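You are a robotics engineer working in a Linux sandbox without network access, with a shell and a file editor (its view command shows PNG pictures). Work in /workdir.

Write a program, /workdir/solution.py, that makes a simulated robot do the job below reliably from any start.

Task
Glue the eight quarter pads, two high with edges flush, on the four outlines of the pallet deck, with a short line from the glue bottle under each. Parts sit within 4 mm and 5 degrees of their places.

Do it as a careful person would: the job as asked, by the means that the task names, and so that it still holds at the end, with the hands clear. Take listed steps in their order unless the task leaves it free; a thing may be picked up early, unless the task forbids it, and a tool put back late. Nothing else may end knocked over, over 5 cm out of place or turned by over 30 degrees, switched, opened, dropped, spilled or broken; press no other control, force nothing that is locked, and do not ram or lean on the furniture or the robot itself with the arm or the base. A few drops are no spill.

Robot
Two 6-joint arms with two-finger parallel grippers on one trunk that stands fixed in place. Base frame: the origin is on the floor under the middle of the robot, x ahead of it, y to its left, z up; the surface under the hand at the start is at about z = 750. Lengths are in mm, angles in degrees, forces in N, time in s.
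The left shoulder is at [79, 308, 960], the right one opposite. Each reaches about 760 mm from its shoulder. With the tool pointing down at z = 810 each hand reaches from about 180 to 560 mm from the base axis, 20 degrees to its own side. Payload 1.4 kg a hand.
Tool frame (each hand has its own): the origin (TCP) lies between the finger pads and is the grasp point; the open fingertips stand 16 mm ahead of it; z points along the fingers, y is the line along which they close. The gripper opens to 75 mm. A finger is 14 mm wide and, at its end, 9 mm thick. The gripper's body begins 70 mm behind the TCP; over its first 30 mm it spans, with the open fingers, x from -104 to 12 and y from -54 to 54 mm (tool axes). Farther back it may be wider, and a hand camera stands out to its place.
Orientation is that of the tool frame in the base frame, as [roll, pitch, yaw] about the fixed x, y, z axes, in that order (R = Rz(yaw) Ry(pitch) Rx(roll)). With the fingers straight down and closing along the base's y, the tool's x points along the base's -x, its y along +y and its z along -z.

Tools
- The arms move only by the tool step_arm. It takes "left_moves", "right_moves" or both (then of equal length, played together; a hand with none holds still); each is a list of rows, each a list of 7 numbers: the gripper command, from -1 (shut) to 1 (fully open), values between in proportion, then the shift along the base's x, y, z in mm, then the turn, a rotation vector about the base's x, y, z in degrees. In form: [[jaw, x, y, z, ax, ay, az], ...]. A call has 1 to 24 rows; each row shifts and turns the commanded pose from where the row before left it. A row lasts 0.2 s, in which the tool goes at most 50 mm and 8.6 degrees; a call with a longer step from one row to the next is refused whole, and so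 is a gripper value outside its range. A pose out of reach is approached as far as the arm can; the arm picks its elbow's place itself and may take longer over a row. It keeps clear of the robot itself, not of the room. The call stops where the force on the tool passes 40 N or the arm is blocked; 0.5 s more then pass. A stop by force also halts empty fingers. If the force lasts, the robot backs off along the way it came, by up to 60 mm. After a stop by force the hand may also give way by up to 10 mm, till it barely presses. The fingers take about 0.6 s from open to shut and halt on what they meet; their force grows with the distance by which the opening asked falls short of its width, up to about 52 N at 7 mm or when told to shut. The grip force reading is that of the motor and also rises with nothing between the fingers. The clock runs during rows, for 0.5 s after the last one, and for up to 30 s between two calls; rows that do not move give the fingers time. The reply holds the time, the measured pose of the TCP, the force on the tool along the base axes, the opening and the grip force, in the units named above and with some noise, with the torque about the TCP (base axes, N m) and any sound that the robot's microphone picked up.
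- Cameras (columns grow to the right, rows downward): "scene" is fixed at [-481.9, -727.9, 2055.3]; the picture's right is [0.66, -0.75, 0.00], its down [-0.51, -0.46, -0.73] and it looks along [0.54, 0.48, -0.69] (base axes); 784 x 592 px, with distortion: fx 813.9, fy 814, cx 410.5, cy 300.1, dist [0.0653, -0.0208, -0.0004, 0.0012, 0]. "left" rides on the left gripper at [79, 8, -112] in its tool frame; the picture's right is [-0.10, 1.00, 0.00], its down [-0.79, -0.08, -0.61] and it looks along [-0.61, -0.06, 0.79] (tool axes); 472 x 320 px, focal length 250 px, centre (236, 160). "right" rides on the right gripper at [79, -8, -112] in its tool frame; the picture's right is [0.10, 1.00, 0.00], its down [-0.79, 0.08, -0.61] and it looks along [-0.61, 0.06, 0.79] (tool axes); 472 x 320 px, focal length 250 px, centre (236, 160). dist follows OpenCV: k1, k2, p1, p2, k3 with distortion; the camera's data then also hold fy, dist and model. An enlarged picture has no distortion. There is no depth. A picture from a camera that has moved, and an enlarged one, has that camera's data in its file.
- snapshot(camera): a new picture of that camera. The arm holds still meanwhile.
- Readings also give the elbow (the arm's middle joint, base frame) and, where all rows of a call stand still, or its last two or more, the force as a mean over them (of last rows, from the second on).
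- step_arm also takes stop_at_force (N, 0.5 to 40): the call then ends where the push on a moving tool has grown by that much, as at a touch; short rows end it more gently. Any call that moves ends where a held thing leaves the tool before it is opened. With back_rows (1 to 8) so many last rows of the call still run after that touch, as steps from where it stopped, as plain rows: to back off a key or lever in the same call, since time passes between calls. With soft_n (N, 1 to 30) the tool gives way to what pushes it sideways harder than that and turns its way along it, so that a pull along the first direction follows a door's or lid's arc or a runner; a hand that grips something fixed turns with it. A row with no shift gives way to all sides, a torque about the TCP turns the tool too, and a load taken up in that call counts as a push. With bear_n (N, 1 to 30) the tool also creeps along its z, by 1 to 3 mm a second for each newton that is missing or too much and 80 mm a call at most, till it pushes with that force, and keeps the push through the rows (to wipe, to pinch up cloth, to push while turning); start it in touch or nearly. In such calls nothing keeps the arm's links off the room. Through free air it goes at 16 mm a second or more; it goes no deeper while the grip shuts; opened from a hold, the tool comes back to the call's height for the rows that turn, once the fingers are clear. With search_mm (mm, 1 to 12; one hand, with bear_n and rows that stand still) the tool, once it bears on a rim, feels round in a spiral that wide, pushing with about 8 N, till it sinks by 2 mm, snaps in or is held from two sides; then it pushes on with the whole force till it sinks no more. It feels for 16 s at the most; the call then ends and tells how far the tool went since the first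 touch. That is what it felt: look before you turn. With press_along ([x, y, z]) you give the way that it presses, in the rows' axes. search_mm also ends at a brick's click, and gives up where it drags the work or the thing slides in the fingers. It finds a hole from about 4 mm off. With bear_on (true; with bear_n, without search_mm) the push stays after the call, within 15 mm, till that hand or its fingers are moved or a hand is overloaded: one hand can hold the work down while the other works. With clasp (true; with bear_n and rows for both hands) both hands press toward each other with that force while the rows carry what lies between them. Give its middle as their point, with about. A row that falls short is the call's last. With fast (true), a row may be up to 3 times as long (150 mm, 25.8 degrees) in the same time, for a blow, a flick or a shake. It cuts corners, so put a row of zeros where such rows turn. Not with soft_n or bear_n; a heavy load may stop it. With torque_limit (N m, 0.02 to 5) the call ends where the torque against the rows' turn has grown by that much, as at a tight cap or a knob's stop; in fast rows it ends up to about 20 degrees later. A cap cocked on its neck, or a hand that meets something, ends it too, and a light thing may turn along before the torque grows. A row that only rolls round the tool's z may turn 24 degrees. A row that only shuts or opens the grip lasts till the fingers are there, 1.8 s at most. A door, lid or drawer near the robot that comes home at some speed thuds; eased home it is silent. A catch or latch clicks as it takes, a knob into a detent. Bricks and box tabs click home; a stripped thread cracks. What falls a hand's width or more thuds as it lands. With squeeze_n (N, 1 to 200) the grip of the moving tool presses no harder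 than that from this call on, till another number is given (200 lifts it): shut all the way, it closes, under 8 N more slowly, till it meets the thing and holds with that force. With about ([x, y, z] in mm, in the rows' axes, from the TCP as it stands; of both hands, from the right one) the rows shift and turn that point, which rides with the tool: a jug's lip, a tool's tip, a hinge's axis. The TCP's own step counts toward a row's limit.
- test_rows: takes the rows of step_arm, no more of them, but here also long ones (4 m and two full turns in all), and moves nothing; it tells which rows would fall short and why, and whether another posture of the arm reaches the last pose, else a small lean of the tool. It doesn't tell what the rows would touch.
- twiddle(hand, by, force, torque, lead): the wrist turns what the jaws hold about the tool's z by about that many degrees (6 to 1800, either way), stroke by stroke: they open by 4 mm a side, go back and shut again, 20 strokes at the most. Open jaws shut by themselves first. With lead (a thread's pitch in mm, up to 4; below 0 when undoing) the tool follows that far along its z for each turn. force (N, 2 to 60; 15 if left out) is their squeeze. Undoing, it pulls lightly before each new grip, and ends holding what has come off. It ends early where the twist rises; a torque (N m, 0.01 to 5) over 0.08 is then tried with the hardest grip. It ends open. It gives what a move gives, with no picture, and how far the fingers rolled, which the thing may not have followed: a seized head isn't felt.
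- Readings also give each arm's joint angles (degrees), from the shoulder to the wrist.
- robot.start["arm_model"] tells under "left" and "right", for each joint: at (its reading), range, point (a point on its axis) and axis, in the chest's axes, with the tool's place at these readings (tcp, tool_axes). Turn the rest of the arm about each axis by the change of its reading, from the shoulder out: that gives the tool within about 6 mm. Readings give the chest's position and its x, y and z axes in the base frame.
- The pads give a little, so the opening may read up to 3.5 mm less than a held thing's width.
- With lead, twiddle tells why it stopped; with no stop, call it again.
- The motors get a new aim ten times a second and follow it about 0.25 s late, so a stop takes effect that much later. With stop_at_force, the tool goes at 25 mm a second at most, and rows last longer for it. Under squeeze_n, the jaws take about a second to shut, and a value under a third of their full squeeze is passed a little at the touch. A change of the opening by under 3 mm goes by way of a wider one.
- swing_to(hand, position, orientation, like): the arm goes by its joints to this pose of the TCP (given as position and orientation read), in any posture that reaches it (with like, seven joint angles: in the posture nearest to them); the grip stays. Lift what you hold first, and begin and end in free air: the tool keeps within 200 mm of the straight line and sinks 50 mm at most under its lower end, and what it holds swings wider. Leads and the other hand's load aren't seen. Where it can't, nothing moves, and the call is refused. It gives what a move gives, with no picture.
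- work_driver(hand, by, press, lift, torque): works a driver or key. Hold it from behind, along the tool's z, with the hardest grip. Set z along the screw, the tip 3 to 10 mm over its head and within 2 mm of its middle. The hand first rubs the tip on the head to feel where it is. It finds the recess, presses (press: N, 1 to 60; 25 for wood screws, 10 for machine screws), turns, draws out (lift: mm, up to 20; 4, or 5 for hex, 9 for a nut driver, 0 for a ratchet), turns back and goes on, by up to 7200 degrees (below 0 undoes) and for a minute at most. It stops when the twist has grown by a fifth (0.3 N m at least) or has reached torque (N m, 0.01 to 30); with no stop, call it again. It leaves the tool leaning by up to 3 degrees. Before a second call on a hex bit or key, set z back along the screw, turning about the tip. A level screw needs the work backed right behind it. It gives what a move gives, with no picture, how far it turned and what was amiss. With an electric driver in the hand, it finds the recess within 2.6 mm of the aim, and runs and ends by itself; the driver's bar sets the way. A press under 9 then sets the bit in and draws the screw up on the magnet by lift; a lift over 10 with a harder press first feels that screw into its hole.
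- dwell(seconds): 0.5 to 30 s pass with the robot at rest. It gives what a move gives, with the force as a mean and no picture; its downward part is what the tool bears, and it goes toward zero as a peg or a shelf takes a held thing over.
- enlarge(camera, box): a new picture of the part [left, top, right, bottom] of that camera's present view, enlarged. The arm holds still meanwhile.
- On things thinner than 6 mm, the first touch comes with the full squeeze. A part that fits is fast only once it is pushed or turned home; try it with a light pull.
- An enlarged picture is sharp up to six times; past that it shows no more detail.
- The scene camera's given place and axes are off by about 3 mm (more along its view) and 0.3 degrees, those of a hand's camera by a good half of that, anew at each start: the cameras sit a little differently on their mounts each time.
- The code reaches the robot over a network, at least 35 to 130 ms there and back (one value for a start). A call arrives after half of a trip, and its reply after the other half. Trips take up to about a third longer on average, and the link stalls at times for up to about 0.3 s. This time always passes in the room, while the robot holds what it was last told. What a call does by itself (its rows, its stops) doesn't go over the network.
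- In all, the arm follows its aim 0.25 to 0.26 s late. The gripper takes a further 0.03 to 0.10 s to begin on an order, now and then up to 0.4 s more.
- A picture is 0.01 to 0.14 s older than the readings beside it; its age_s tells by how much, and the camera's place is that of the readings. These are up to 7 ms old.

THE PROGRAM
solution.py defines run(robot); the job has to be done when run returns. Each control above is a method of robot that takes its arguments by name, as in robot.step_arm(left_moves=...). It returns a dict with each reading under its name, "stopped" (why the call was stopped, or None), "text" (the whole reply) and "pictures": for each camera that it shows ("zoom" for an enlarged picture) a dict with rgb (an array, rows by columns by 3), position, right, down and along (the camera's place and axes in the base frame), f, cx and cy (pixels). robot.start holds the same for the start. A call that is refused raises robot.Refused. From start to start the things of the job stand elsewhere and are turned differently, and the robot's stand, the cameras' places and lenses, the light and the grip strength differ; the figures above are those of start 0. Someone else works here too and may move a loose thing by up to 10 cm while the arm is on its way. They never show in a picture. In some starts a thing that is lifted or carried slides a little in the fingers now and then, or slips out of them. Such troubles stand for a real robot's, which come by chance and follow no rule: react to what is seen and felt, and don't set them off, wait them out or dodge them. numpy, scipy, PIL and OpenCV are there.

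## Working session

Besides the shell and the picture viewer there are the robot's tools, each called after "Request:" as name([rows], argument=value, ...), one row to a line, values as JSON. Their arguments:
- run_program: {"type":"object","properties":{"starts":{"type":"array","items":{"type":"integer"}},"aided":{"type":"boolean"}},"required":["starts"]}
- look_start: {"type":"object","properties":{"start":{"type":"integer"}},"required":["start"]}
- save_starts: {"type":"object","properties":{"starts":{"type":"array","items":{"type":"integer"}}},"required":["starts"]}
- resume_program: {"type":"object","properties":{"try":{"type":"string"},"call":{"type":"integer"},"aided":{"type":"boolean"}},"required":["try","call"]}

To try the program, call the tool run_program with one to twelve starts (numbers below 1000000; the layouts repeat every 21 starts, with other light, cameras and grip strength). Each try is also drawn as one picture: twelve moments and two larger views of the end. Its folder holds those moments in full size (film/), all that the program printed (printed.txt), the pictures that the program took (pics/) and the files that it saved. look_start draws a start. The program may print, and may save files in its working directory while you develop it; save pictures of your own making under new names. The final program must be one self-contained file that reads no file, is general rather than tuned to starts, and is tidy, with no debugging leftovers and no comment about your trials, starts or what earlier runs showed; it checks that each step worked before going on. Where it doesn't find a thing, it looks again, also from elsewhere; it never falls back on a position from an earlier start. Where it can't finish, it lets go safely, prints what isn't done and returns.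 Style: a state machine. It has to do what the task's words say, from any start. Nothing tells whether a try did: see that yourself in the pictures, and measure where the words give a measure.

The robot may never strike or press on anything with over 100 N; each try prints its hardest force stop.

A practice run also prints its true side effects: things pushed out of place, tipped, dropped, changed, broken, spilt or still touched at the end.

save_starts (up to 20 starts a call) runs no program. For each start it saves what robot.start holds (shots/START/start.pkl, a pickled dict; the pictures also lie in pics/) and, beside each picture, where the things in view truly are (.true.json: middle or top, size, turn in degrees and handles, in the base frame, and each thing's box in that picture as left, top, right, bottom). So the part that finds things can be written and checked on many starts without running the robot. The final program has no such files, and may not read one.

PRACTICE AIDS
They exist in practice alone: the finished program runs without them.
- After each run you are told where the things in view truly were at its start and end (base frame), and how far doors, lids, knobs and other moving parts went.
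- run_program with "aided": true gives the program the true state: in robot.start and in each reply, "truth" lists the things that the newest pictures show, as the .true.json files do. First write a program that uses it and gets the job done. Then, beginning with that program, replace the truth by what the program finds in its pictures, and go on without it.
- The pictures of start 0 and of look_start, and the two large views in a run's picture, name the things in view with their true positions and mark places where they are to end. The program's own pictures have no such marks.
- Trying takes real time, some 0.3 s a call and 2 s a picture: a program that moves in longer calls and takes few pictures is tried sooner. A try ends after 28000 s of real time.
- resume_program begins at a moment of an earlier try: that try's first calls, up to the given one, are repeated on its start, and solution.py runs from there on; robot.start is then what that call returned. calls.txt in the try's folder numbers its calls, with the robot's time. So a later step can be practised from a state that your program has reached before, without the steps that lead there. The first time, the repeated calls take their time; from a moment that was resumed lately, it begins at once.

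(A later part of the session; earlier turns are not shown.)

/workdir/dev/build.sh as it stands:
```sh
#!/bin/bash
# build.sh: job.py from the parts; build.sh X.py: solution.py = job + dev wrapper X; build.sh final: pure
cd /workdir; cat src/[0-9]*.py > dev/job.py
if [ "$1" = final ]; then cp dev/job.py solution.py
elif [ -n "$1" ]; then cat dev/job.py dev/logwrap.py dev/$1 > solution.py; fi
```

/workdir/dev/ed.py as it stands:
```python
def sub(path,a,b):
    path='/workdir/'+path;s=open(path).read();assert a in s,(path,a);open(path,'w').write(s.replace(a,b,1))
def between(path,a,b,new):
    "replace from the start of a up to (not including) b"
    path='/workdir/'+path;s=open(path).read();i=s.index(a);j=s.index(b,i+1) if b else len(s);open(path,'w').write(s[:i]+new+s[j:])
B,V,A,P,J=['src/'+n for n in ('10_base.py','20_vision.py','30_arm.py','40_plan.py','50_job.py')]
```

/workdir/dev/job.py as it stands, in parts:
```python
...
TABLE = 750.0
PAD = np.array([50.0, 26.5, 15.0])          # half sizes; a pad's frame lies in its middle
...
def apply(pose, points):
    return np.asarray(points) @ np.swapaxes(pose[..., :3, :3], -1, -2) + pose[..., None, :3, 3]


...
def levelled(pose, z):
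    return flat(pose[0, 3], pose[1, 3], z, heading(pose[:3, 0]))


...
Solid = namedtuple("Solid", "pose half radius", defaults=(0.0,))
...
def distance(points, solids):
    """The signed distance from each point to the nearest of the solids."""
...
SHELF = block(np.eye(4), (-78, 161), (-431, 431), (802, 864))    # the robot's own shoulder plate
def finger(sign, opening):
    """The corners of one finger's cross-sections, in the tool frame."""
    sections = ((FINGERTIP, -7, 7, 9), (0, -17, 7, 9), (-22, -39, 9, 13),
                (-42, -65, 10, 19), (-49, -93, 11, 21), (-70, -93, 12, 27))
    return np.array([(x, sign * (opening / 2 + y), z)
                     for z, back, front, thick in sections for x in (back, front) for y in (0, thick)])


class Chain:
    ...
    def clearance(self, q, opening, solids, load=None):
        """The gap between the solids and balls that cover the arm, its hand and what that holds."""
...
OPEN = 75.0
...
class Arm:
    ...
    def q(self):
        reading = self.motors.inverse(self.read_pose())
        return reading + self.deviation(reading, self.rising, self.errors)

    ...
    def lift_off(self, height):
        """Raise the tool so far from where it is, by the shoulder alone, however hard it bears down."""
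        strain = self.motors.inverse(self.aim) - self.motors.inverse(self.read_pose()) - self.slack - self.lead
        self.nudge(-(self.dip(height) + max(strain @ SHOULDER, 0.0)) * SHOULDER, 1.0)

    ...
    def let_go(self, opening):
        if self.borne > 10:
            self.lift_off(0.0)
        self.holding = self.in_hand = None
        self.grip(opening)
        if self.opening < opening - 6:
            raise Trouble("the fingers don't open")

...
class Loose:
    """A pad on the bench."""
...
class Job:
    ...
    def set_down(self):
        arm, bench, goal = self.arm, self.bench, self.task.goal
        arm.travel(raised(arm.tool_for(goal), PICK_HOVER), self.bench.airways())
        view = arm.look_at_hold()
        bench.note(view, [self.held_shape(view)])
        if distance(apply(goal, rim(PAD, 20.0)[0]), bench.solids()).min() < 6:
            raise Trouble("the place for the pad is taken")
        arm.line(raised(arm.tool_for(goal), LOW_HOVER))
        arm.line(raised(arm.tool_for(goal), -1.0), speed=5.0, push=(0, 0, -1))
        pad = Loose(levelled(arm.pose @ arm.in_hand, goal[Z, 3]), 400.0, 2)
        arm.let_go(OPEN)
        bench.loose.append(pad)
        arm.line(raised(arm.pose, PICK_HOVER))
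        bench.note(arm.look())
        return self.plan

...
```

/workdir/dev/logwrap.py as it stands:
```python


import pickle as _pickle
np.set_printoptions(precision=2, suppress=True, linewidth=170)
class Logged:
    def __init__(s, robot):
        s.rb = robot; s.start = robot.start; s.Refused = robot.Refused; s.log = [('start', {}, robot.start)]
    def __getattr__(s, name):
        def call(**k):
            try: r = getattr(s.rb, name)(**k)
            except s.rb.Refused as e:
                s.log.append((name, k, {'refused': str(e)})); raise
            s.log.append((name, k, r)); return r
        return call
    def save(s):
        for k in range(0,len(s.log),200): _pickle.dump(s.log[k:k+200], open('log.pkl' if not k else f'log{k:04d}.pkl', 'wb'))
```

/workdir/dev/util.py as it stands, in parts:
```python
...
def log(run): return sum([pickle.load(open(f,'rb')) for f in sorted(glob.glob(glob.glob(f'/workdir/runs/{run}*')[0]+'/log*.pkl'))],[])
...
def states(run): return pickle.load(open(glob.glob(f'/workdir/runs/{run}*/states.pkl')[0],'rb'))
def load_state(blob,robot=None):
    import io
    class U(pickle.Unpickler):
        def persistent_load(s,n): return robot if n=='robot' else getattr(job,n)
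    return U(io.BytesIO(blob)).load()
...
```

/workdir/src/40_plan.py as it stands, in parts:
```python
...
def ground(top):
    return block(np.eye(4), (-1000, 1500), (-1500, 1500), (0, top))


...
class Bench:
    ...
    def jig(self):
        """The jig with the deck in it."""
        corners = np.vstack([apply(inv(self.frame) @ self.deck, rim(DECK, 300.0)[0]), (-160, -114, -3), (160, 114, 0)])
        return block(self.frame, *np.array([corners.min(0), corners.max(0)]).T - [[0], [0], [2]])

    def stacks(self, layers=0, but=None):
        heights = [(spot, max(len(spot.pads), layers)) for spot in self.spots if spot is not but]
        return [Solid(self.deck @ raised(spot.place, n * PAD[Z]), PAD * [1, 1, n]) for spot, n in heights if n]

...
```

View /workdir/tmp/m.png

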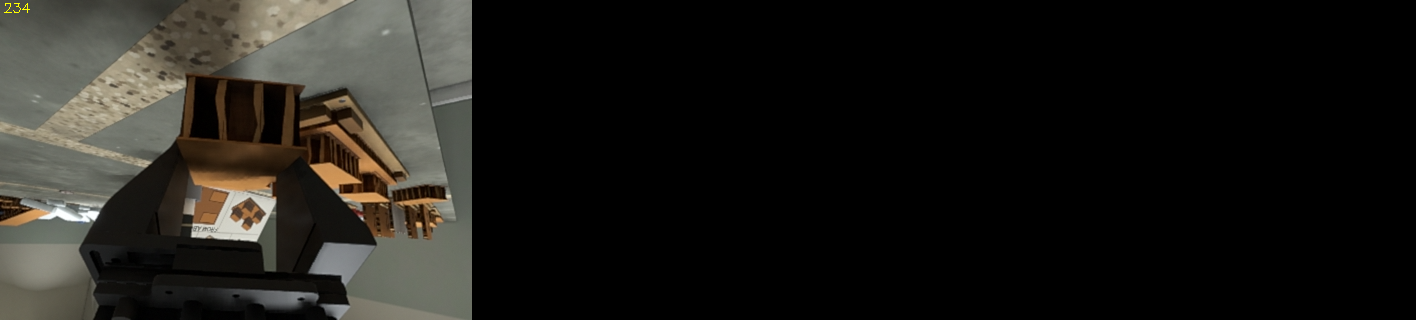

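```bash
cd /workdir/dev; cat > t78.py <<'EOF'
from util import *
run='055_start128';L=log(run);ST=states(run);J=load_state(ST[237][1]);b=J.bench;a=J.arm
print(L[237][2]['text'][:900]);print(a.pose,a.q,a.errors[:6])
for name,s in dict(jig=[b.jig()],shelf=[SHELF],stacks=b.stacks(),loose=[Solid(p.pose,PAD) for p in b.loose],table=[ground(TABLE)]).items():
    print(name,[distance(apply(a.pose,finger(sg,75.)),s).min().round(1) for sg in(-1,1)],a.chain.clearance(a.q[None],75,s))
print(apply(inv(b.frame),apply(a.pose,finger(1,75.)[:4])),apply(inv(b.frame),apply(a.pose,finger(-1,75.)[:4])))
EOF
python t78.py; sed -n 300,400p ../src/40_plan.py
```

```text
time_s: 444.3
left_position: [179.3, 519.1, 1024.1]
left_orientation: [178.6, 20.2, -116.0]
left_force: [-0.1, -0.8, 0.0]
left_mean force: [-0.09, 0.31, -0.6]
left_moment: [-0.02, 0.02, -0.01]
left_gripper_width: 68.4
left_grip_force: 0.1
left_joint angles: [-60.3, -13.0, 0.0, 105.9, 67.1, 92.7, 3.5]
left_elbow: [39.7, 263.9, 1219.0]
right_position: [324.2, -73.4, 780.6]
right_orientation: [175.5, 39.9, -137.6]
right_force: [-1.7, -0.9, 2.2]
right_mean force: [-3.14, -1.02, 8.44]
right_moment: [0.02, 0.0, 0.04]
right_gripper_width: 68.1
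right_grip_force: 0.0
right_joint angles: [37.5, 18.2, 0.0, 145.3, -22.9, 82.3, -3.8]
right_elbow: [141.0, -236.4, 1212.9]
right joints allow a turn about the tool's z of: [130.0, -120.0]
chest position: [0.1, 0.0, 960.1]
chest axes: [[1.0, 0.0, 0.0], [0.0, 1.0, 0.0], [0.0, 0.0, 1.0]]
stops so far: 1, the hardest at 40 N
stopped in row 1 (right hand): the
[[ -0.58  -0.7    0.41 321.81]
 [ -0.57   0.71   0.41 -93.26]
 [ -0.58   0.    -0.81 769.83]
 [  0.     0.     0.     1.  ]] [ 37.06  18.39 145.61 -19.61  84.69  -5.21] [-0.53  0.23  0.2   3.34  2.39 -1.3 ]
jig [np.float64(113.7), np.float64(54.7)] [41.41]
shelf [np.float64(151.0), np.float64(79.7)] [33.56]
stacks [np.float64(128.8), np.float64(74.8)] [41.41]
loose [np.float64(31.9), np.float64(55.6)] [15.36]
table [np.float64(2.6), np.float64(2.9)] [1.05]
[[ 221.05 -104.07   11.1 ]
 [ 214.74 -110.48   11.13]
 [ 229.12 -112.08    2.92]
 [ 222.81 -118.49    2.96]] [[273.69 -50.65  10.76]
 [280.01 -44.24  10.73]
 [281.77 -58.65   2.59]
 [288.08 -52.24   2.55]]
        """For each arm, end and grip; inf where that is more than is dared."""
        costs = self.pick_efforts(pad.pose, pad, layers, grips, bearer) + extra
        costs += 25 * likeness(pad.pose @ ENDS[:, None] @ grips.poses, pad.tried)
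        return np.where(costs < self.daring, costs + 10 * len(pad.tried), np.inf)

    def fetch_costs(self, pad, bearer=None):
        return self.pick_costs(pad, 0, FETCHING, FETCHING.costs, bearer)

    def matches(self):
        """The best moves that take pads straight to the places still to be filled: one list entry
        for each opening, None where no pad is handy."""
        openings, pads = self.openings(), self.sure_pads()
        picks = {layer: [self.pick_costs(pad, layer + 1, LAYING) for pad in pads] for layer in {layer for _, layer in openings}}
        table = []
        for spot, layer in openings:
            lay = self.lay_costs(spot, layer)
            table.append([])
            for pad, pick in zip(pads, picks[layer]):
                total = pick.min(1) + lay.min(1)
                a, g = np.unravel_index(total.argmin(), total.shape)
                goal = raised(spot.surface(layer), PAD[Z]) @ ENDS[lay[a, :, g].argmin()]
                start = pad.pose @ ENDS[pick[a, :, g].argmin()]
                table[-1].append(Move(total[a, g], self.arms[a], pad, start, LAYING.poses[g], goal, spot))
        costs = [[min(move.cost, 2e4 / (1 + layer)) for move in row] for row, (_, layer) in zip(table, openings)]
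        moves = [None] * len(openings)
        for row, col in zip(*linear_sum_assignment(np.reshape(costs, (len(openings), len(pads))))):
            if np.isfinite(table[row][col].cost):
                moves[row] = table[row][col]
        return moves

    def free_places(self, but=None):
        """Poses on the bench with room for a pad and for the fingers round it."""
        x, y, yaw = combinations(*[np.arange(low + 25, high, 25.0) for low, high in BENCH], (0, 45, 90, 135))
        places = self.frame @ flat(x, y, PAD[Z], yaw)
        edge = apply(places, rim(PAD, 25.0)[0] - [0, 0, 10])
        free = distance(edge, self.solids(but=but) + [self.jig()]).min(1) > 24
        return places[free & (apply(inv(self.frame), edge)[..., Y].min(1) > BENCH[Y][0])]

    def prospects(self, places, pad, spot, layer):
        """For each place on the bench, the cost of getting a pad from there to the spot: straight
        or, if no arm that can lay it there can get at it now, by one more fetch."""
        lays = self.lay_costs(spot, layer).min(1)
        best = np.unique(np.argsort(lays)[:, :3 if self.daring == CAREFUL else 8])
        picks = self.pick_efforts(places, pad, layer + 1, some(LAYING, best)).min(2)
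        costs = np.where(picks < 0.6 * self.daring, picks + lays[:, None, best], np.inf).min((0, 2))
        able = np.isfinite(lays.min(1))
        if self.daring > CAREFUL and self.fetch_costs(pad)[able].min() > 2 * CAREFUL:
            plain = some(FETCHING, FETCHING.costs < 12)
            picks = (self.pick_efforts(places, pad, 0, plain) + plain.costs)[able].min((0, 2, 3))
            costs = np.minimum(costs, np.where(picks < 1.5 * CAREFUL, picks + 70, np.inf))
        return costs

    def fetch(self, pad, spot, bearer):
        """The best move of a pad to a place on the bench from which it can go on to the spot."""
        picks = self.fetch_costs(pad, bearer)
        if not np.isfinite(picks.min()):
            return None
        places = self.free_places(pad)
        onward = self.prospects(places, pad, spot, len(spot.pads))
        places, onward = places[np.isfinite(onward)], onward[np.isfinite(onward)]
        moves, solids = [], self.solids(but=pad) + [self.jig()]
        for arm, pick in zip(self.arms, picks):
            for g in np.argsort(pick.min(0))[:8]:
                if np.isfinite(pick[:, g].min()) and len(places):
                    total = grip_efforts(arm, places, some(FETCHING, [g]), PICK_HOVER, solids)[..., 0]
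                    total += (3 * pick[:, g].min() + onward + 0.02 * apart(places, pad.pose))[:, None]
                    k, end = np.unravel_index(total.argmin(), total.shape)
                    start = pad.pose @ ENDS[pick[:, g].argmin()]
                    moves.append(Move(total[k, end], arm, pad, start, FETCHING.poses[g], places[k] @ ENDS[end], None))
        return cheapest(moves)

    def awkwardness(self, poses, pad, bearer):
        """How hard a pad would be to fetch in each of these poses."""
        costs = self.pick_efforts(poses, pad, 0, FETCHING, bearer) + FETCHING.costs
        return np.minimum(costs.min((0, 2, 3)), 100.0)

    def pull(self, pad, bearer):
        """The best stroke that draws a pad along, on a straight way to where it is easier to fetch."""
        solids = self.solids(but=pad, with_bottle=not bearer) + [self.jig()]
        arms = [arm for arm in self.arms if arm is not bearer]
        ways, lengths = turn(Z, np.arange(0, 360, 20.0))[:, :3, X], np.array([0, 15, 30, 50, 70, 95, 125, 160.0])
        poses = shift(*np.moveaxis(lengths[:, None, None] * ways, -1, 0)) @ pad.pose
        gaps = distance(apply(poses, rim(PAD, 15.0)[0] - [0, 0, 10]), solids).min(-1)
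        free = np.logical_and.accumulate((gaps >= np.minimum(12, gaps[0] - 1)) & self.on_top(poses, 25.0))
        free &= np.any([apart(poses, arm.chain.stand) < apart(pad.pose, arm.chain.stand) - 1 for arm in arms], 0)
        gains = np.zeros(free.shape)
        gains[free] = self.awkwardness(pad.pose[None], pad, bearer) - self.awkwardness(poses[free], pad, bearer)
        gains += 10 * len(pad.tried) * free - 0.1 * lengths[:, None]
        pulls = []
        for n in np.argsort(-gains.max(0)):
            if gains[:, n].max() > 5 and len({tuple(pull.way) for pull in pulls}) < 3:
                pulls += self.strokes(arms, pad, ways[n], lengths[gains[:, n].argmax()], gains[:, n].max(), solids)
        return cheapest(pulls)

    @staticmethod
    def strokes(arms, pad, way, length, gain, solids):
        """The strokes that take a pad so far along a way, or a part of it."""
        pulls, solids = [], solids + [ground(TABLE - 4)]
        for arm in arms:
            for starts, most, askew in fingertip_strokes(pad.pose, way, arm):
                efforts = arm.effort(starts, 0.0, solids + [Solid(pad.pose, PAD - 9)])
```

```bash
cd /workdir/dev; cat > e.py <<'EOF'
from ed import *
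sub(J,'''        pad = Loose(levelled(arm.pose @ arm.in_hand, goal[Z, 3]), 400.0, 2)
        arm.let_go(OPEN)
        bench.loose.append(pad)
''','''        if arm.borne > 4:
            arm.lift_off(0.5)
        bench.loose.append(Loose(levelled(arm.pose @ arm.in_hand, goal[Z, 3]), 400.0, 2))
        arm.let_go(OPEN)
''')
EOF
PYTHONPATH=. python e.py; ./build.sh; grep -n 'trouble\|laid\|== pick\|seek\|rescue\|take_up' ../runs/055_start132/trace.txt | cut -c1-170; tail -45 ../runs/055_start132/trace.txt | cut -c1-170
```

```text
26: 240.9 #109 == pick left [505. 522.] t-10 b-0 r0 y-0 -> 0 10
36: 281.8 #134 laid 0 [-0.31 -0.02 15.    0.    0.   -0.1 ]
40: 284.0 #137 == pick left [283. -67.] t10 b-0 r0 y-0 -> 1 8
50: 326.9 #164 laid 1 [ 0.58 -0.1  15.    0.    0.   -0.02]
53: 326.9 #165 == pick left [421. 439.] t-0 b-0 r0 y-0 -> 2 1
64: 377.7 #196 laid 2 [ 1.19  0.74 15.    0.    0.    0.12]
67: 377.7 #197 == pick right [ 436. -127.] t10 b-0 r0 y-0 -> 3 8
77: 423.9 #222 laid 3 [-1.02  0.05 15.    0.    0.   -0.04]
80: 423.9 #223 == pick left [605. 457.] t28 b12 r-15 y0 -> [446. 414.] 52
81: 443.4 #231 !! trouble the left arm was stopped: stopped in row 6 (left hand): the held thing left the tool; the commanded pose is now the measured one
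83: 449.0 #234 == seek_pad left
85: 457.4 #240 == pick left [605. 456.] t-20 b-0 r15 y-0 -> [447. 464.] 55
87: 492.6 #254 == pick right [ 648. -177.] t36 b-20 r-15 y0 -> [341. -85.] 78
106: 628.9 #322 == pick left [319. 441.] t-0 b-0 r0 y-0 -> 0 2
116: 666.7 #347 laid 0 [-0.56  0.04 45.    0.    0.   -0.05]
119: 666.7 #348 == pick left [446. 463.] t-0 b-0 r0 y-0 -> 2 1
129: 706.4 #373 laid 2 [ 0.37  0.28 45.    0.    0.    0.32]
132: 706.4 #374 == pick left [353. -86.] t-0 b12 r0 y-0 -> 3 7
146: 776.0 #428 laid 3 [-0.96  0.33 45.    0.    0.   -0.12]
149: 776.0 #429 == pick right [626. -39.] t42 b24 r-9 y-0 -> [316. -85.] 69
161: 863.7 #478 == pick left [320. -82.] t10 b-0 r0 y-0 -> 1 14
171: 908.2 #511 laid 1 [-0.38 -1.09 45.    0.    0.    0.09]
 706.4 #373 laid 2 [ 0.37  0.28 45.    0.    0.    0.32]
 706.4 #373 == check_pad left
 706.4 #374   sight [-1.3 -1.7 -0.6 -0.1  0.  -0. ] 145 156 err 
 706.4 #374 == pick left [353. -86.] t-0 b12 r0 y-0 -> 3 7
 724.9 #386 == gauge_pad left
 724.9 #387   hand [-0.45  0.37  1.53 -0.05  1.07 -0.4 ] 51.8 (49, 92)
 724.9 #387 == bring_pad left
 730.9 #389   sight [-0.7 -0.8 -0.1 -0.  -0.   0.1] 115 118 err [ 1.29  1.76 44.82 -1.   -0.46 -0.35]
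 733.3 #391   sight [-0.1 -0.4 -0.1 -0.  -0.   0. ] 107 109 err [ 3.23  1.1  11.66  0.8  -1.49 -0.1 ]
 734.7 #392 == lower_pad left
 742.5 #401   SLID [ 0.55 -0.33 -4.57  0.    1.29 -0.07]
 742.5 #401   sight [-0.7 -0.5 -0.1 -0.  -0.   0. ] 106 108 err [ 1.98  2.    1.21  0.41  1.04 -0.15]
 751.8 #411   sight [-2.  -1.3 -0.1 -0.  -0.   0.1] 106 108 err [ 1.77  1.81  1.94  0.24  1.34 -0.13]
 753.1 #412 == lower_pad left
 760.1 #420   sight [-1.1 -0.6 -0.  -0.  -0.   0.1] 97 97 err [-1.08  0.18  2.93  0.62  1.52 -0.16]
 762.7 #423   sight [-0.8 -0.5 -0.  -0.  -0.   0. ] 97 97 err [-0.96  0.33  1.93  0.42  1.73 -0.12]
 762.7 #423 == fix_pad left
 776.0 #428 laid 3 [-0.96  0.33 45.    0.    0.   -0.12]
 776.0 #428 == check_pad left
 776.0 #429   sight [-1.2 -1.2 -0.6 -0.2  0.2  0.1] 109 118 err 
 776.0 #429 == pick right [626. -39.] t42 b24 r-9 y-0 -> [316. -85.] 69
 799.3 #440 == set_down right
 810.8 #448 == take_bottle left
 832.9 #459   hand [ 3.53  0.24 -0.51  0.12  1.32  0.24] 40.7 (57, 59)
 832.9 #459 == draw_lines left
 835.4 #461   hand [ 3.37  0.37 -0.28 -0.    1.27  0.35] 40.7 (57, 59)
 849.4 #467 == return_bottle left
 852.0 #469   hand [ 3.54  0.23 -0.51  0.1   1.29  0.26] 40.7 (57, 59)
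 857.6 #473   hand [ 3.52  0.24 -0.43  0.05  1.44  0.3 ] 40.7 (34, 34)
 861.5 #476 == inspect_glue left
 863.7 #478   sight [-0.8 -0.   0.3  0.1 -0.1 -0. ] 127 131 err 
 863.7 #478   glue 51 399
 863.7 #478 == pick left [320. -82.] t10 b-0 r0 y-0 -> 1 14
 874.2 #485 == gauge_pad left
 874.2 #486   hand [-2.2   0.23 -0.45 -0.   -0.41  0.43] 52.2 (91, 92)
 874.2 #486 == bring_pad left
 877.7 #488   sight [ 0.4 -0.6 -0.   0.  -0.  -0. ] 68 99 err [-2.25  4.97 47.76  0.34  0.16  0.4 ]
 880.1 #490   sight [-0.3 -0.6 -0.   0.  -0.   0. ] 54 78 err [ 5.81  3.26 12.33  1.51 -0.84  0.05]
 882.5 #492 == lower_pad left
 888.4 #499   sight [-1.4 -0.2 -0.1  0.  -0.   0. ] 64 91 err [2.22 1.48 4.77 0.84 0.64 0.07]
 894.8 #506   sight [-1.4  0.3 -0.1  0.  -0.   0. ] 59 80 err [-0.38 -1.09  0.65  0.34  1.41  0.09]
 894.8 #506 == fix_pad left
 908.2 #511 laid 1 [-0.38 -1.09 45.    0.    0.    0.09]
 908.2 #511 == check_pad left
 908.2 #512   sight [-0.6 -0.2  0.8  0.1  0.2  0. ] 67 108 err 
```

```bash
cd /workdir/dev; python lint.py job.py; ./build.sh x_run.py; cp -r ../src ../tmp/src_056; df -h /workdir | tail -1
```

```text
unused masses in weight_moments
unused model in fit_deck
unused shares in paced
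unused shares in line
unused pad in lay_costs
unused solids in lay_costs
unused solids in pick_efforts
unused busy in pick_efforts
unused layers in next_task
unused promised in next_task
unused spot in preparation
unused globals {'run'}
unknown attrs {'place', 'pads', 'USUAL'}
unused attrs {'__init__'}
/dev/vda        252G   18G   64G  22% /
```

Request:
run_program(starts=[133,134,138,139,140,141,142,143,144,145,146,147])

```text
start 133: the program ran to its end; ended at 816 s after 437 calls; force stops 0; side effects: none; picture: runs/056_start133/film.png
truly, at the start (base frame, mm): quarter pad middle [422.0, 112.0, 765.0], turned 148.0 degrees; quarter pad middle [48.0, 481.0, 765.0], turned 149.0 degrees; quarter pad middle [593.0, 127.0, 765.0], turned -141.0 degrees; quarter pad middle [104.0, 554.0, 765.0], turned -39.0 degrees; quarter pad middle [553.0, 241.0, 765.0], turned -36.0 degrees; quarter pad middle [260.0, 598.0, 765.0], turned 7.0 degrees; quarter pad middle [560.0, 526.0, 765.0], turned -37.0 degrees; quarter pad middle [385.0, 554.0, 765.0], turned -138.0 degrees; corner post middle [74.0, 766.0, 821.0], turned -135.0 degrees; long wall middle [-42.0, 743.0, 808.0], turned -45.0 degrees; long wall middle [-65.0, 720.0, 808.0], turned -45.0 degrees; pallet deck middle [315.0, 343.0, 765.0], turned -45.0 degrees; corner post middle [31.0, 810.0, 821.0], turned 135.0 degrees; white divider middle [-88.0, 697.0, 800.0], turned -45.0 degrees; leaflet middle [409.0, 780.0, 883.0], turned -47.0 degrees; foam-tipped glue bottle middle [506.0, 406.0, 839.0], turned -45.0 degrees
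truly, at the end (base frame, mm): quarter pad middle [332.0, 470.0, 800.0], turned 130.0 degrees; quarter pad middle [236.0, 392.0, 791.0], turned -51.0 degrees; quarter pad middle [330.0, 469.0, 830.0], turned 130.0 degrees; quarter pad middle [348.0, 255.0, 823.0], turned 129.0 degrees; quarter pad middle [348.0, 256.0, 792.0], turned -51.0 degrees; quarter pad middle [442.0, 332.0, 831.0], turned -51.0 degrees; quarter pad middle [234.0, 391.0, 822.0], turned -51.0 degrees; quarter pad middle [444.0, 333.0, 801.0], turned 129.0 degrees; pallet deck middle [342.0, 363.0, 773.0], turned -51.0 degrees; corner post middle [74.0, 766.0, 821.0], turned -135.0 degrees; foam-tipped glue bottle middle [503.0, 405.0, 839.0], turned -53.0 degrees; leaflet middle [409.0, 780.0, 883.0], turned -47.0 degrees; long wall middle [-42.0, 743.0, 808.0], turned -45.0 degrees; long wall middle [-65.0, 720.0, 808.0], turned -45.0 degrees; corner post middle [31.0, 810.0, 821.0], turned 135.0 degrees; white divider middle [-88.0, 697.0, 800.0], turned -45.0 degrees
All eight pads are glued on.
cpu 70 time 815

start 134: the program ran to its end; ended at 1056 s after 574 calls; force stops 0; side effects: none; picture: runs/056_start134/film.png
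truly, at the start (base frame, mm): quarter pad middle [360.0, -286.0, 765.0], turned 21.0 degrees; quarter pad middle [357.0, 260.0, 765.0], turned 56.0 degrees; quarter pad middle [465.0, -266.0, 765.0], turned -85.0 degrees; quarter pad middle [493.0, 265.0, 765.0], turned -118.0 degrees; quarter pad middle [561.0, -244.0, 765.0], turned -70.0 degrees; quarter pad middle [620.0, 282.0, 765.0], turned -137.0 degrees; quarter pad middle [676.0, -210.0, 765.0], turned 131.0 degrees; quarter pad middle [651.0, 114.0, 765.0], turned -14.0 degrees; pallet deck middle [465.0, 20.0, 765.0], turned -90.0 degrees; foam-tipped glue bottle middle [645.0, -70.0, 839.0], turned -90.0 degrees; corner protector middle [495.0, -552.0, 830.0], turned 10.0 degrees
truly, at the end (base frame, mm): quarter pad middle [403.0, -70.0, 819.0], turned 91.0 degrees; quarter pad middle [403.0, 107.0, 820.0], turned -90.0 degrees; quarter pad middle [403.0, -70.0, 788.0], turned 90.0 degrees; quarter pad middle [403.0, 107.0, 788.0], turned 90.0 degrees; quarter pad middle [525.0, -70.0, 789.0], turned 90.0 degrees; quarter pad middle [526.0, 107.0, 788.0], turned 90.0 degrees; quarter pad middle [526.0, -69.0, 819.0], turned -90.0 degrees; quarter pad middle [526.0, 107.0, 819.0], turned -90.0 degrees; short wall middle [364.0, 555.0, 808.0], turned -90.0 degrees; short wall middle [397.0, 555.0, 808.0], turned -90.0 degrees; white divider middle [430.0, 555.0, 800.0], turned -90.0 degrees; corner protector middle [495.0, -552.0, 830.0], turned 10.0 degrees; long wall middle [463.0, 555.0, 808.0], turned -90.0 degrees; long wall middle [496.0, 555.0, 808.0], turned -90.0 degrees
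All eight pads are glued on.
cpu 112 time 1056

start 138: the program ran to its end; ended at 1377 s after 706 calls; force stops 0; side effects: none; picture: runs/056_start138/film.png
truly, at the start (base frame, mm): quarter pad middle [402.0, -309.0, 765.0], turned 160.0 degrees; quarter pad middle [433.0, 403.0, 765.0], turned -75.0 degrees; quarter pad middle [389.0, -188.0, 765.0], turned 88.0 degrees; quarter pad middle [548.0, 300.0, 765.0], turned -40.0 degrees; quarter pad middle [577.0, -231.0, 765.0], turned -134.0 degrees; quarter pad middle [668.0, 345.0, 765.0], turned 107.0 degrees; quarter pad middle [759.0, -145.0, 765.0], turned -148.0 degrees; quarter pad middle [666.0, 95.0, 765.0], turned -73.0 degrees; short wall middle [364.0, 605.0, 808.0], turned -90.0 degrees; short wall middle [397.0, 605.0, 808.0], turned -90.0 degrees; white divider middle [430.0, 605.0, 800.0], turned -90.0 degrees; long wall middle [463.0, 605.0, 808.0], turned -90.0 degrees; long wall middle [496.0, 605.0, 808.0], turned -90.0 degrees; corner protector middle [495.0, -502.0, 830.0], turned 10.0 degrees; corner post middle [595.0, 540.0, 821.0], turned 180.0 degrees; corner post middle [595.0, 600.0, 821.0], turned 90.0 degrees
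truly, at the end (base frame, mm): quarter pad middle [275.0, 222.0, 832.0], turned -131.0 degrees; quarter pad middle [484.0, 267.0, 796.0], turned 48.0 degrees; quarter pad middle [274.0, 218.0, 802.0], turned 48.0 degrees; quarter pad middle [391.0, 349.0, 788.0], turned -132.0 degrees; quarter pad middle [365.0, 137.0, 809.0], turned -132.0 degrees; quarter pad middle [391.0, 352.0, 819.0], turned -132.0 degrees; quarter pad middle [365.0, 139.0, 839.0], turned -132.0 degrees; quarter pad middle [484.0, 269.0, 827.0], turned 49.0 degrees; short wall middle [364.0, 605.0, 808.0], turned -90.0 degrees; short wall middle [397.0, 605.0, 808.0], turned -90.0 degrees; white divider middle [430.0, 605.0, 800.0], turned -90.0 degrees; corner protector middle [495.0, -502.0, 830.0], turned 10.0 degrees; long wall middle [463.0, 605.0, 808.0], turned -90.0 degrees; long wall middle [496.0, 605.0, 808.0], turned -90.0 degrees; pallet deck middle [379.0, 240.0, 776.0], turned -132.0 degrees
lower_pad: the left hand can't be lined up
Not done: 1 of the eight pads aren't glued on.
cpu 148 time 1377

start 139: the program ran to its end; ended at 805 s after 440 calls; force stops 0; side effects: none; picture: runs/056_start139/film.png
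truly, at the start (base frame, mm): quarter pad middle [389.0, -256.0, 765.0], turned 164.0 degrees; quarter pad middle [323.0, 408.0, 765.0], turned 98.0 degrees; quarter pad middle [364.0, -111.0, 765.0], turned 63.0 degrees; quarter pad middle [411.0, 394.0, 765.0], turned -92.0 degrees; quarter pad middle [604.0, -227.0, 765.0], turned 29.0 degrees; quarter pad middle [493.0, 389.0, 765.0], turned -84.0 degrees; quarter pad middle [609.0, -66.0, 765.0], turned -87.0 degrees; quarter pad middle [508.0, 489.0, 765.0], turned 1.0 degrees; short wall middle [314.0, 655.0, 808.0], turned -90.0 degrees; short wall middle [347.0, 655.0, 808.0], turned -90.0 degrees; corner protector middle [445.0, -452.0, 830.0], turned 10.0 degrees; white divider middle [380.0, 655.0, 800.0], turned -90.0 degrees; long wall middle [413.0, 655.0, 808.0], turned -90.0 degrees; long wall middle [446.0, 655.0, 808.0], turned -90.0 degrees; corner post middle [545.0, 590.0, 821.0], turned 180.0 degrees; pallet deck middle [415.0, 120.0, 765.0], turned -90.0 degrees
truly, at the end (base frame, mm): quarter pad middle [354.0, 35.0, 820.0], turned -90.0 degrees; quarter pad middle [353.0, 208.0, 819.0], turned -90.0 degrees; quarter pad middle [354.0, 34.0, 789.0], turned 90.0 degrees; quarter pad middle [476.0, 209.0, 788.0], turned 90.0 degrees; quarter pad middle [477.0, 33.0, 789.0], turned 90.0 degrees; quarter pad middle [354.0, 209.0, 789.0], turned 90.0 degrees; quarter pad middle [477.0, 33.0, 820.0], turned -90.0 degrees; quarter pad middle [477.0, 209.0, 818.0], turned -90.0 degrees; short wall middle [314.0, 655.0, 808.0], turned -90.0 degrees; short wall middle [347.0, 655.0, 808.0], turned -90.0 degrees; corner protector middle [445.0, -452.0, 830.0], turned 10.0 degrees; white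 divider middle [380.0, 655.0, 800.0], turned -90.0 degrees; long wall middle [413.0, 655.0, 808.0], turned -90.0 degrees; long wall middle [446.0, 655.0, 808.0], turned -90.0 degrees; skew-cut single-ply offcut middle [572.0, -642.0, 925.0], turned 51.0 degrees; corner post middle [545.0, 590.0, 821.0], turned 180.0 degrees
All eight pads are glued on.
cpu 78 time 805

start 140: the program ran to its end; ended at 796 s after 440 calls; force stops 0; side effects: none; picture: runs/056_start140/film.png
truly, at the start (base frame, mm): quarter pad middle [323.0, -153.0, 765.0], turned -108.0 degrees; quarter pad middle [331.0, 416.0, 765.0], turned 67.0 degrees; quarter pad middle [448.0, -265.0, 765.0], turned 111.0 degrees; quarter pad middle [352.0, 291.0, 765.0], turned -39.0 degrees; quarter pad middle [643.0, -300.0, 765.0], turned 150.0 degrees; quarter pad middle [457.0, 436.0, 765.0], turned -138.0 degrees; quarter pad middle [606.0, -184.0, 765.0], turned 36.0 degrees; quarter pad middle [637.0, 361.0, 765.0], turned -53.0 degrees; corner protector middle [445.0, -502.0, 830.0], turned 10.0 degrees; pallet deck middle [415.0, 70.0, 765.0], turned -90.0 degrees; foam-tipped glue bottle middle [595.0, -20.0, 839.0], turned -90.0 degrees; corner protector middle [622.0, -566.0, 830.0], turned 29.0 degrees; skew-cut single-ply offcut middle [572.0, -692.0, 925.0], turned 51.0 degrees
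truly, at the end (base frame, mm): quarter pad middle [355.0, -18.0, 789.0], turned -90.0 degrees; quarter pad middle [478.0, 158.0, 788.0], turned -90.0 degrees; quarter pad middle [355.0, -17.0, 819.0], turned -90.0 degrees; quarter pad middle [356.0, 159.0, 788.0], turned -90.0 degrees; quarter pad middle [479.0, -17.0, 818.0], turned -90.0 degrees; quarter pad middle [478.0, 159.0, 819.0], turned 90.0 degrees; quarter pad middle [478.0, -16.0, 788.0], turned 90.0 degrees; quarter pad middle [355.0, 159.0, 819.0], turned -90.0 degrees; short wall middle [314.0, 605.0, 808.0], turned -90.0 degrees; short wall middle [347.0, 605.0, 808.0], turned -90.0 degrees; white divider middle [380.0, 605.0, 800.0], turned -90.0 degrees; corner protector middle [445.0, -502.0, 830.0], turned 10.0 degrees; long wall middle [413.0, 605.0, 808.0], turned -90.0 degrees; long wall middle [446.0, 605.0, 808.0], turned -90.0 degrees; corner post middle [545.0, 540.0, 821.0], turned 180.0 degrees; corner post middle [545.0, 600.0, 821.0], turned 90.0 degrees
All eight pads are glued on.
cpu 78 time 796

start 141: the program ran to its end; ended at 922 s after 503 calls; force stops 0; side effects: none; picture: runs/056_start141/film.png
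truly, at the start (base frame, mm): quarter pad middle [315.0, -100.0, 765.0], turned -73.0 degrees; quarter pad middle [332.0, 525.0, 765.0], turned -94.0 degrees; quarter pad middle [404.0, -106.0, 765.0], turned -83.0 degrees; quarter pad middle [602.0, 599.0, 765.0], turned -87.0 degrees; quarter pad middle [489.0, -144.0, 765.0], turned -95.0 degrees; quarter pad middle [495.0, 486.0, 765.0], turned -9.0 degrees; quarter pad middle [650.0, -89.0, 765.0], turned 124.0 degrees; quarter pad middle [644.0, 388.0, 765.0], turned -116.0 degrees; corner protector middle [445.0, -352.0, 830.0], turned 10.0 degrees; pallet deck middle [415.0, 220.0, 765.0], turned -90.0 degrees; short wall middle [314.0, 755.0, 808.0], turned -90.0 degrees; short wall middle [347.0, 755.0, 808.0], turned -90.0 degrees; white divider middle [380.0, 755.0, 800.0], turned -90.0 degrees; long wall middle [413.0, 755.0, 808.0], turned -90.0 degrees; long wall middle [446.0, 755.0, 808.0], turned -90.0 degrees; corner protector middle [622.0, -416.0, 830.0], turned 29.0 degrees
truly, at the end (base frame, mm): quarter pad middle [478.0, 307.0, 789.0], turned 90.0 degrees; quarter pad middle [355.0, 308.0, 788.0], turned -90.0 degrees; quarter pad middle [476.0, 131.0, 788.0], turned -90.0 degrees; quarter pad middle [477.0, 130.0, 818.0], turned 90.0 degrees; quarter pad middle [355.0, 308.0, 819.0], turned -90.0 degrees; quarter pad middle [355.0, 131.0, 789.0], turned -90.0 degrees; quarter pad middle [356.0, 130.0, 820.0], turned 90.0 degrees; quarter pad middle [478.0, 307.0, 819.0], turned 90.0 degrees; corner protector middle [445.0, -352.0, 830.0], turned 10.0 degrees; white divider middle [380.0, 755.0, 800.0], turned -90.0 degrees; long wall middle [413.0, 755.0, 808.0], turned -90.0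 degrees; skew-cut single-ply offcut middle [572.0, -542.0, 925.0], turned 51.0 degrees; long wall middle [446.0, 755.0, 808.0], turned -90.0 degrees
All eight pads are glued on.
cpu 108 time 922

start 142: the program ran to its end; ended at 898 s after 474 calls; force stops 0; side effects: none; picture: runs/056_start142/film.png
truly, at the start (base frame, mm): quarter pad middle [353.0, -215.0, 765.0], turned -91.0 degrees; quarter pad middle [366.0, 278.0, 765.0], turned -2.0 degrees; quarter pad middle [421.0, -339.0, 765.0], turned 91.0 degrees; quarter pad middle [461.0, 376.0, 765.0], turned -88.0 degrees; quarter pad middle [498.0, -217.0, 765.0], turned 81.0 degrees; quarter pad middle [587.0, 333.0, 765.0], turned 114.0 degrees; quarter pad middle [643.0, -226.0, 765.0], turned -108.0 degrees; quarter pad middle [629.0, 195.0, 765.0], turned -84.0 degrees; short wall middle [364.0, 555.0, 808.0], turned -90.0 degrees; short wall middle [397.0, 555.0, 808.0], turned -90.0 degrees; white divider middle [430.0, 555.0, 800.0], turned -90.0 degrees; long wall middle [463.0, 555.0, 808.0], turned -90.0 degrees; long wall middle [496.0, 555.0, 808.0], turned -90.0 degrees; corner post middle [595.0, 490.0, 821.0], turned 180.0 degrees; corner post middle [595.0, 550.0, 821.0], turned 90.0 degrees; corner post middle [605.0, 600.0, 821.0], turned 0.0 degrees
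truly, at the end (base frame, mm): quarter pad middle [528.0, -69.0, 789.0], turned -90.0 degrees; quarter pad middle [404.0, 108.0, 788.0], turned -90.0 degrees; quarter pad middle [528.0, -68.0, 820.0], turned -90.0 degrees; quarter pad middle [527.0, 107.0, 789.0], turned 90.0 degrees; quarter pad middle [404.0, -70.0, 788.0], turned 90.0 degrees; quarter pad middle [404.0, 106.0, 819.0], turned 90.0 degrees; quarter pad middle [404.0, -70.0, 818.0], turned 90.0 degrees; quarter pad middle [525.0, 108.0, 819.0], turned -90.0 degrees; short wall middle [364.0, 555.0, 808.0], turned -90.0 degrees; short wall middle [397.0, 555.0, 808.0], turned -90.0 degrees; white divider middle [430.0, 555.0, 800.0], turned -90.0 degrees; corner protector middle [495.0, -552.0, 830.0], turned 10.0 degrees; long wall middle [463.0, 555.0, 808.0], turned -90.0 degrees; long wall middle [496.0, 555.0, 808.0], turned -90.0 degrees
All eight pads are glued on.
cpu 84 time 898

start 143: the program ran to its end; ended at 1009 s after 560 calls; force stops 0; side effects: none; picture: runs/056_start143/film.png
truly, at the start (base frame, mm): quarter pad middle [481.0, -167.0, 765.0], turned 11.0 degrees; quarter pad middle [351.0, 396.0, 765.0], turned 174.0 degrees; quarter pad middle [729.0, 87.0, 765.0], turned 25.0 degrees; quarter pad middle [362.0, 524.0, 765.0], turned -128.0 degrees; quarter pad middle [342.0, -93.0, 765.0], turned 26.0 degrees; quarter pad middle [587.0, 322.0, 765.0], turned -74.0 degrees; quarter pad middle [595.0, -189.0, 765.0], turned 88.0 degrees; quarter pad middle [530.0, 495.0, 765.0], turned -170.0 degrees; short wall middle [314.0, 705.0, 808.0], turned -90.0 degrees; short wall middle [347.0, 705.0, 808.0], turned -90.0 degrees; white divider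 middle [380.0, 705.0, 800.0], turned -90.0 degrees; long wall middle [413.0, 705.0, 808.0], turned -90.0 degrees; corner protector middle [445.0, -402.0, 830.0], turned 10.0 degrees; long wall middle [446.0, 705.0, 808.0], turned -90.0 degrees; pallet deck middle [415.0, 170.0, 765.0], turned -90.0 degrees; foam-tipped glue bottle middle [595.0, 80.0, 839.0], turned -90.0 degrees
truly, at the end (base frame, mm): quarter pad middle [353.0, 83.0, 788.0], turned 90.0 degrees; quarter pad middle [476.0, 259.0, 818.0], turned -89.0 degrees; quarter pad middle [353.0, 259.0, 819.0], turned -90.0 degrees; quarter pad middle [476.0, 82.0, 789.0], turned 90.0 degrees; quarter pad middle [353.0, 259.0, 788.0], turned 90.0 degrees; quarter pad middle [475.0, 259.0, 788.0], turned -90.0 degrees; quarter pad middle [354.0, 83.0, 819.0], turned -90.0 degrees; quarter pad middle [477.0, 81.0, 819.0], turned 90.0 degrees; short wall middle [314.0, 705.0, 808.0], turned -90.0 degrees; short wall middle [347.0, 705.0, 808.0], turned -90.0 degrees; corner protector middle [445.0, -402.0, 830.0], turned 10.0 degrees; white divider middle [380.0, 705.0, 800.0], turned -90.0 degrees; long wall middle [413.0, 705.0, 808.0], turned -90.0 degrees; long wall middle [446.0, 705.0, 808.0], turned -90.0 degrees; skew-cut single-ply offcut middle [572.0, -592.0, 925.0], turned 51.0 degrees; corner post middle [545.0, 640.0, 821.0], turned 180.0 degrees
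All eight pads are glued on.
cpu 110 time 1009

start 144: the program ran to its end; ended at 904 s after 484 calls; force stops 0; side effects: none; picture: runs/056_start144/film.png
truly, at the start (base frame, mm): quarter pad middle [312.0, -137.0, 765.0], turned -106.0 degrees; quarter pad middle [321.0, 442.0, 765.0], turned -88.0 degrees; quarter pad middle [426.0, -181.0, 765.0], turned -88.0 degrees; quarter pad middle [410.0, 347.0, 765.0], turned -80.0 degrees; quarter pad middle [504.0, -161.0, 765.0], turned -85.0 degrees; quarter pad middle [654.0, 143.0, 765.0], turned 121.0 degrees; quarter pad middle [724.0, -8.0, 765.0], turned -96.0 degrees; quarter pad middle [524.0, 458.0, 765.0], turned 9.0 degrees; short wall middle [314.0, 655.0, 808.0], turned -90.0 degrees; short wall middle [347.0, 655.0, 808.0], turned -90.0 degrees; white divider middle [380.0, 655.0, 800.0], turned -90.0 degrees; long wall middle [413.0, 655.0, 808.0], turned -90.0 degrees; corner protector middle [445.0, -452.0, 830.0], turned 10.0 degrees; long wall middle [446.0, 655.0, 808.0], turned -90.0 degrees; corner post middle [545.0, 590.0, 821.0], turned 180.0 degrees; corner post middle [545.0, 650.0, 821.0], turned 90.0 degrees
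truly, at the end (base frame, mm): quarter pad middle [354.0, 33.0, 788.0], turned -90.0 degrees; quarter pad middle [354.0, 209.0, 819.0], turned 90.0 degrees; quarter pad middle [355.0, 34.0, 818.0], turned -90.0 degrees; quarter pad middle [354.0, 210.0, 788.0], turned 90.0 degrees; quarter pad middle [478.0, 33.0, 788.0], turned -90.0 degrees; quarter pad middle [478.0, 209.0, 819.0], turned -90.0 degrees; quarter pad middle [478.0, 33.0, 818.0], turned -90.0 degrees; quarter pad middle [479.0, 209.0, 789.0], turned -90.0 degrees; short wall middle [314.0, 655.0, 808.0], turned -90.0 degrees; short wall middle [347.0, 655.0, 808.0], turned -90.0 degrees; corner protector middle [445.0, -452.0, 830.0], turned 10.0 degrees; white divider middle [380.0, 655.0, 800.0], turned -90.0 degrees; long wall middle [413.0, 655.0, 808.0], turned -90.0 degrees; long wall middle [446.0, 655.0, 808.0], turned -90.0 degrees; skew-cut single-ply offcut middle [572.0, -642.0, 925.0], turned 51.0 degrees
All eight pads are glued on.
cpu 94 time 904

start 145: the program ran to its end; ended at 944 s after 508 calls; force stops 0; side effects: none; picture: runs/056_start145/film.png
truly, at the start (base frame, mm): quarter pad middle [321.0, -128.0, 765.0], turned 124.0 degrees; quarter pad middle [327.0, 440.0, 765.0], turned -78.0 degrees; quarter pad middle [455.0, -162.0, 765.0], turned 26.0 degrees; quarter pad middle [417.0, 443.0, 765.0], turned -91.0 degrees; quarter pad middle [656.0, -252.0, 765.0], turned -126.0 degrees; quarter pad middle [555.0, 392.0, 765.0], turned -76.0 degrees; quarter pad middle [631.0, -102.0, 765.0], turned -126.0 degrees; quarter pad middle [603.0, 243.0, 765.0], turned -97.0 degrees; short wall middle [314.0, 655.0, 808.0], turned -90.0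 degrees; short wall middle [347.0, 655.0, 808.0], turned -90.0 degrees; white divider middle [380.0, 655.0, 800.0], turned -90.0 degrees; corner protector middle [445.0, -452.0, 830.0], turned 10.0 degrees; long wall middle [413.0, 655.0, 808.0], turned -90.0 degrees; long wall middle [446.0, 655.0, 808.0], turned -90.0 degrees; corner post middle [545.0, 590.0, 821.0], turned 180.0 degrees; pallet deck middle [415.0, 120.0, 765.0], turned -90.0 degrees
truly, at the end (base frame, mm): quarter pad middle [356.0, 33.0, 788.0], turned -90.0 degrees; quarter pad middle [354.0, 209.0, 788.0], turned -90.0 degrees; quarter pad middle [353.0, 34.0, 818.0], turned 90.0 degrees; quarter pad middle [478.0, 33.0, 788.0], turned 90.0 degrees; quarter pad middle [478.0, 34.0, 819.0], turned -90.0 degrees; quarter pad middle [477.0, 210.0, 789.0], turned 90.0 degrees; quarter pad middle [479.0, 209.0, 819.0], turned -90.0 degrees; quarter pad middle [355.0, 208.0, 819.0], turned 90.0 degrees; short wall middle [347.0, 655.0, 808.0], turned -90.0 degrees; corner protector middle [445.0, -452.0, 830.0], turned 10.0 degrees; white divider middle [380.0, 655.0, 800.0], turned -90.0 degrees; long wall middle [413.0, 655.0, 808.0], turned -90.0 degrees; long wall middle [446.0, 655.0, 808.0], turned -90.0 degrees; skew-cut single-ply offcut middle [572.0, -642.0, 925.0], turned 51.0 degrees; corner post middle [545.0, 590.0, 821.0], turned 180.0 degrees; corner post middle [545.0, 650.0, 821.0], turned 90.0 degrees
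take_bottle: the bottle doesn't sit right in the fingers
take_bottle: the bottle doesn't sit right in the fingers
All eight pads are glued on.
cpu 96 time 944

start 146: the program ran to its end; ended at 792 s after 436 calls; force stops 0; side effects: none; picture: runs/056_start146/film.png
truly, at the start (base frame, mm): quarter pad middle [339.0, -94.0, 765.0], turned -92.0 degrees; quarter pad middle [312.0, 532.0, 765.0], turned 152.0 degrees; quarter pad middle [420.0, -105.0, 765.0], turned -95.0 degrees; quarter pad middle [332.0, 405.0, 765.0], turned -90.0 degrees; quarter pad middle [514.0, -92.0, 765.0], turned -105.0 degrees; quarter pad middle [594.0, 214.0, 765.0], turned 90.0 degrees; quarter pad middle [713.0, -81.0, 765.0], turned -136.0 degrees; quarter pad middle [495.0, 466.0, 765.0], turned 169.0 degrees; corner protector middle [445.0, -402.0, 830.0], turned 10.0 degrees; short wall middle [314.0, 705.0, 808.0], turned -90.0 degrees; short wall middle [347.0, 705.0, 808.0], turned -90.0 degrees; white divider middle [380.0, 705.0, 800.0], turned -90.0 degrees; long wall middle [413.0, 705.0, 808.0], turned -90.0 degrees; long wall middle [446.0, 705.0, 808.0], turned -90.0 degrees; corner post middle [545.0, 640.0, 821.0], turned 180.0 degrees; pallet deck middle [415.0, 170.0, 765.0], turned -90.0 degrees
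truly, at the end (base frame, mm): quarter pad middle [478.0, 82.0, 788.0], turned -90.0 degrees; quarter pad middle [355.0, 259.0, 819.0], turned 90.0 degrees; quarter pad middle [354.0, 83.0, 789.0], turned -90.0 degrees; quarter pad middle [355.0, 259.0, 788.0], turned 90.0 degrees; quarter pad middle [354.0, 83.0, 819.0], turned -90.0 degrees; quarter pad middle [478.0, 260.0, 819.0], turned -90.0 degrees; quarter pad middle [479.0, 83.0, 818.0], turned 90.0 degrees; quarter pad middle [479.0, 259.0, 788.0], turned 90.0 degrees; short wall middle [314.0, 705.0, 808.0], turned -90.0 degrees; short wall middle [347.0, 705.0, 808.0], turned -90.0 degrees; corner protector middle [445.0, -402.0, 830.0], turned 10.0 degrees; white divider middle [380.0, 705.0, 800.0], turned -90.0 degrees; long wall middle [413.0, 705.0, 808.0], turned -90.0 degrees; long wall middle [446.0, 705.0, 808.0], turned -90.0 degrees; skew-cut single-ply offcut middle [572.0, -592.0, 925.0], turned 51.0 degrees; corner post middle [545.0, 640.0, 821.0], turned 180.0 degrees
All eight pads are glued on.
cpu 81 time 792

start 147: the program ran to its end; ended at 1021 s after 500 calls; force stops 0; side effects: none; picture: runs/056_start147/film.png
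truly, at the start (base frame, mm): quarter pad middle [353.0, -152.0, 765.0], turned 53.0 degrees; quarter pad middle [382.0, 396.0, 765.0], turned -126.0 degrees; quarter pad middle [452.0, -242.0, 765.0], turned 92.0 degrees; quarter pad middle [637.0, 153.0, 765.0], turned 180.0 degrees; quarter pad middle [550.0, -166.0, 765.0], turned -70.0 degrees; quarter pad middle [515.0, 412.0, 765.0], turned 123.0 degrees; quarter pad middle [694.0, -111.0, 765.0], turned 11.0 degrees; quarter pad middle [634.0, 294.0, 765.0], turned 85.0 degrees; short wall middle [364.0, 655.0, 808.0], turned -90.0 degrees; short wall middle [397.0, 655.0, 808.0], turned -90.0 degrees; white divider middle [430.0, 655.0, 800.0], turned -90.0 degrees; corner protector middle [495.0, -452.0, 830.0], turned 10.0 degrees; long wall middle [463.0, 655.0, 808.0], turned -90.0 degrees; long wall middle [496.0, 655.0, 808.0], turned -90.0 degrees; corner post middle [595.0, 590.0, 821.0], turned 180.0 degrees; pallet deck middle [465.0, 120.0, 765.0], turned -90.0 degrees
truly, at the end (base frame, mm): quarter pad middle [405.0, 31.0, 818.0], turned 90.0 degrees; quarter pad middle [526.0, 209.0, 789.0], turned -90.0 degrees; quarter pad middle [404.0, 32.0, 788.0], turned -90.0 degrees; quarter pad middle [527.0, 32.0, 788.0], turned 90.0 degrees; quarter pad middle [528.0, 35.0, 819.0], turned 90.0 degrees; quarter pad middle [404.0, 209.0, 788.0], turned 90.0 degrees; quarter pad middle [527.0, 209.0, 819.0], turned -90.0 degrees; quarter pad middle [404.0, 208.0, 818.0], turned -90.0 degrees; short wall middle [364.0, 655.0, 808.0], turned -90.0 degrees; short wall middle [397.0, 655.0, 808.0], turned -90.0 degrees; white divider middle [430.0, 655.0, 800.0], turned -90.0 degrees; long wall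 middle [463.0, 655.0, 808.0], turned -90.0 degrees; corner protector middle [495.0, -452.0, 830.0], turned 10.0 degrees; long wall middle [496.0, 655.0, 808.0], turned -90.0 degrees
All eight pads are glued on.
cpu 132 time 1021
```

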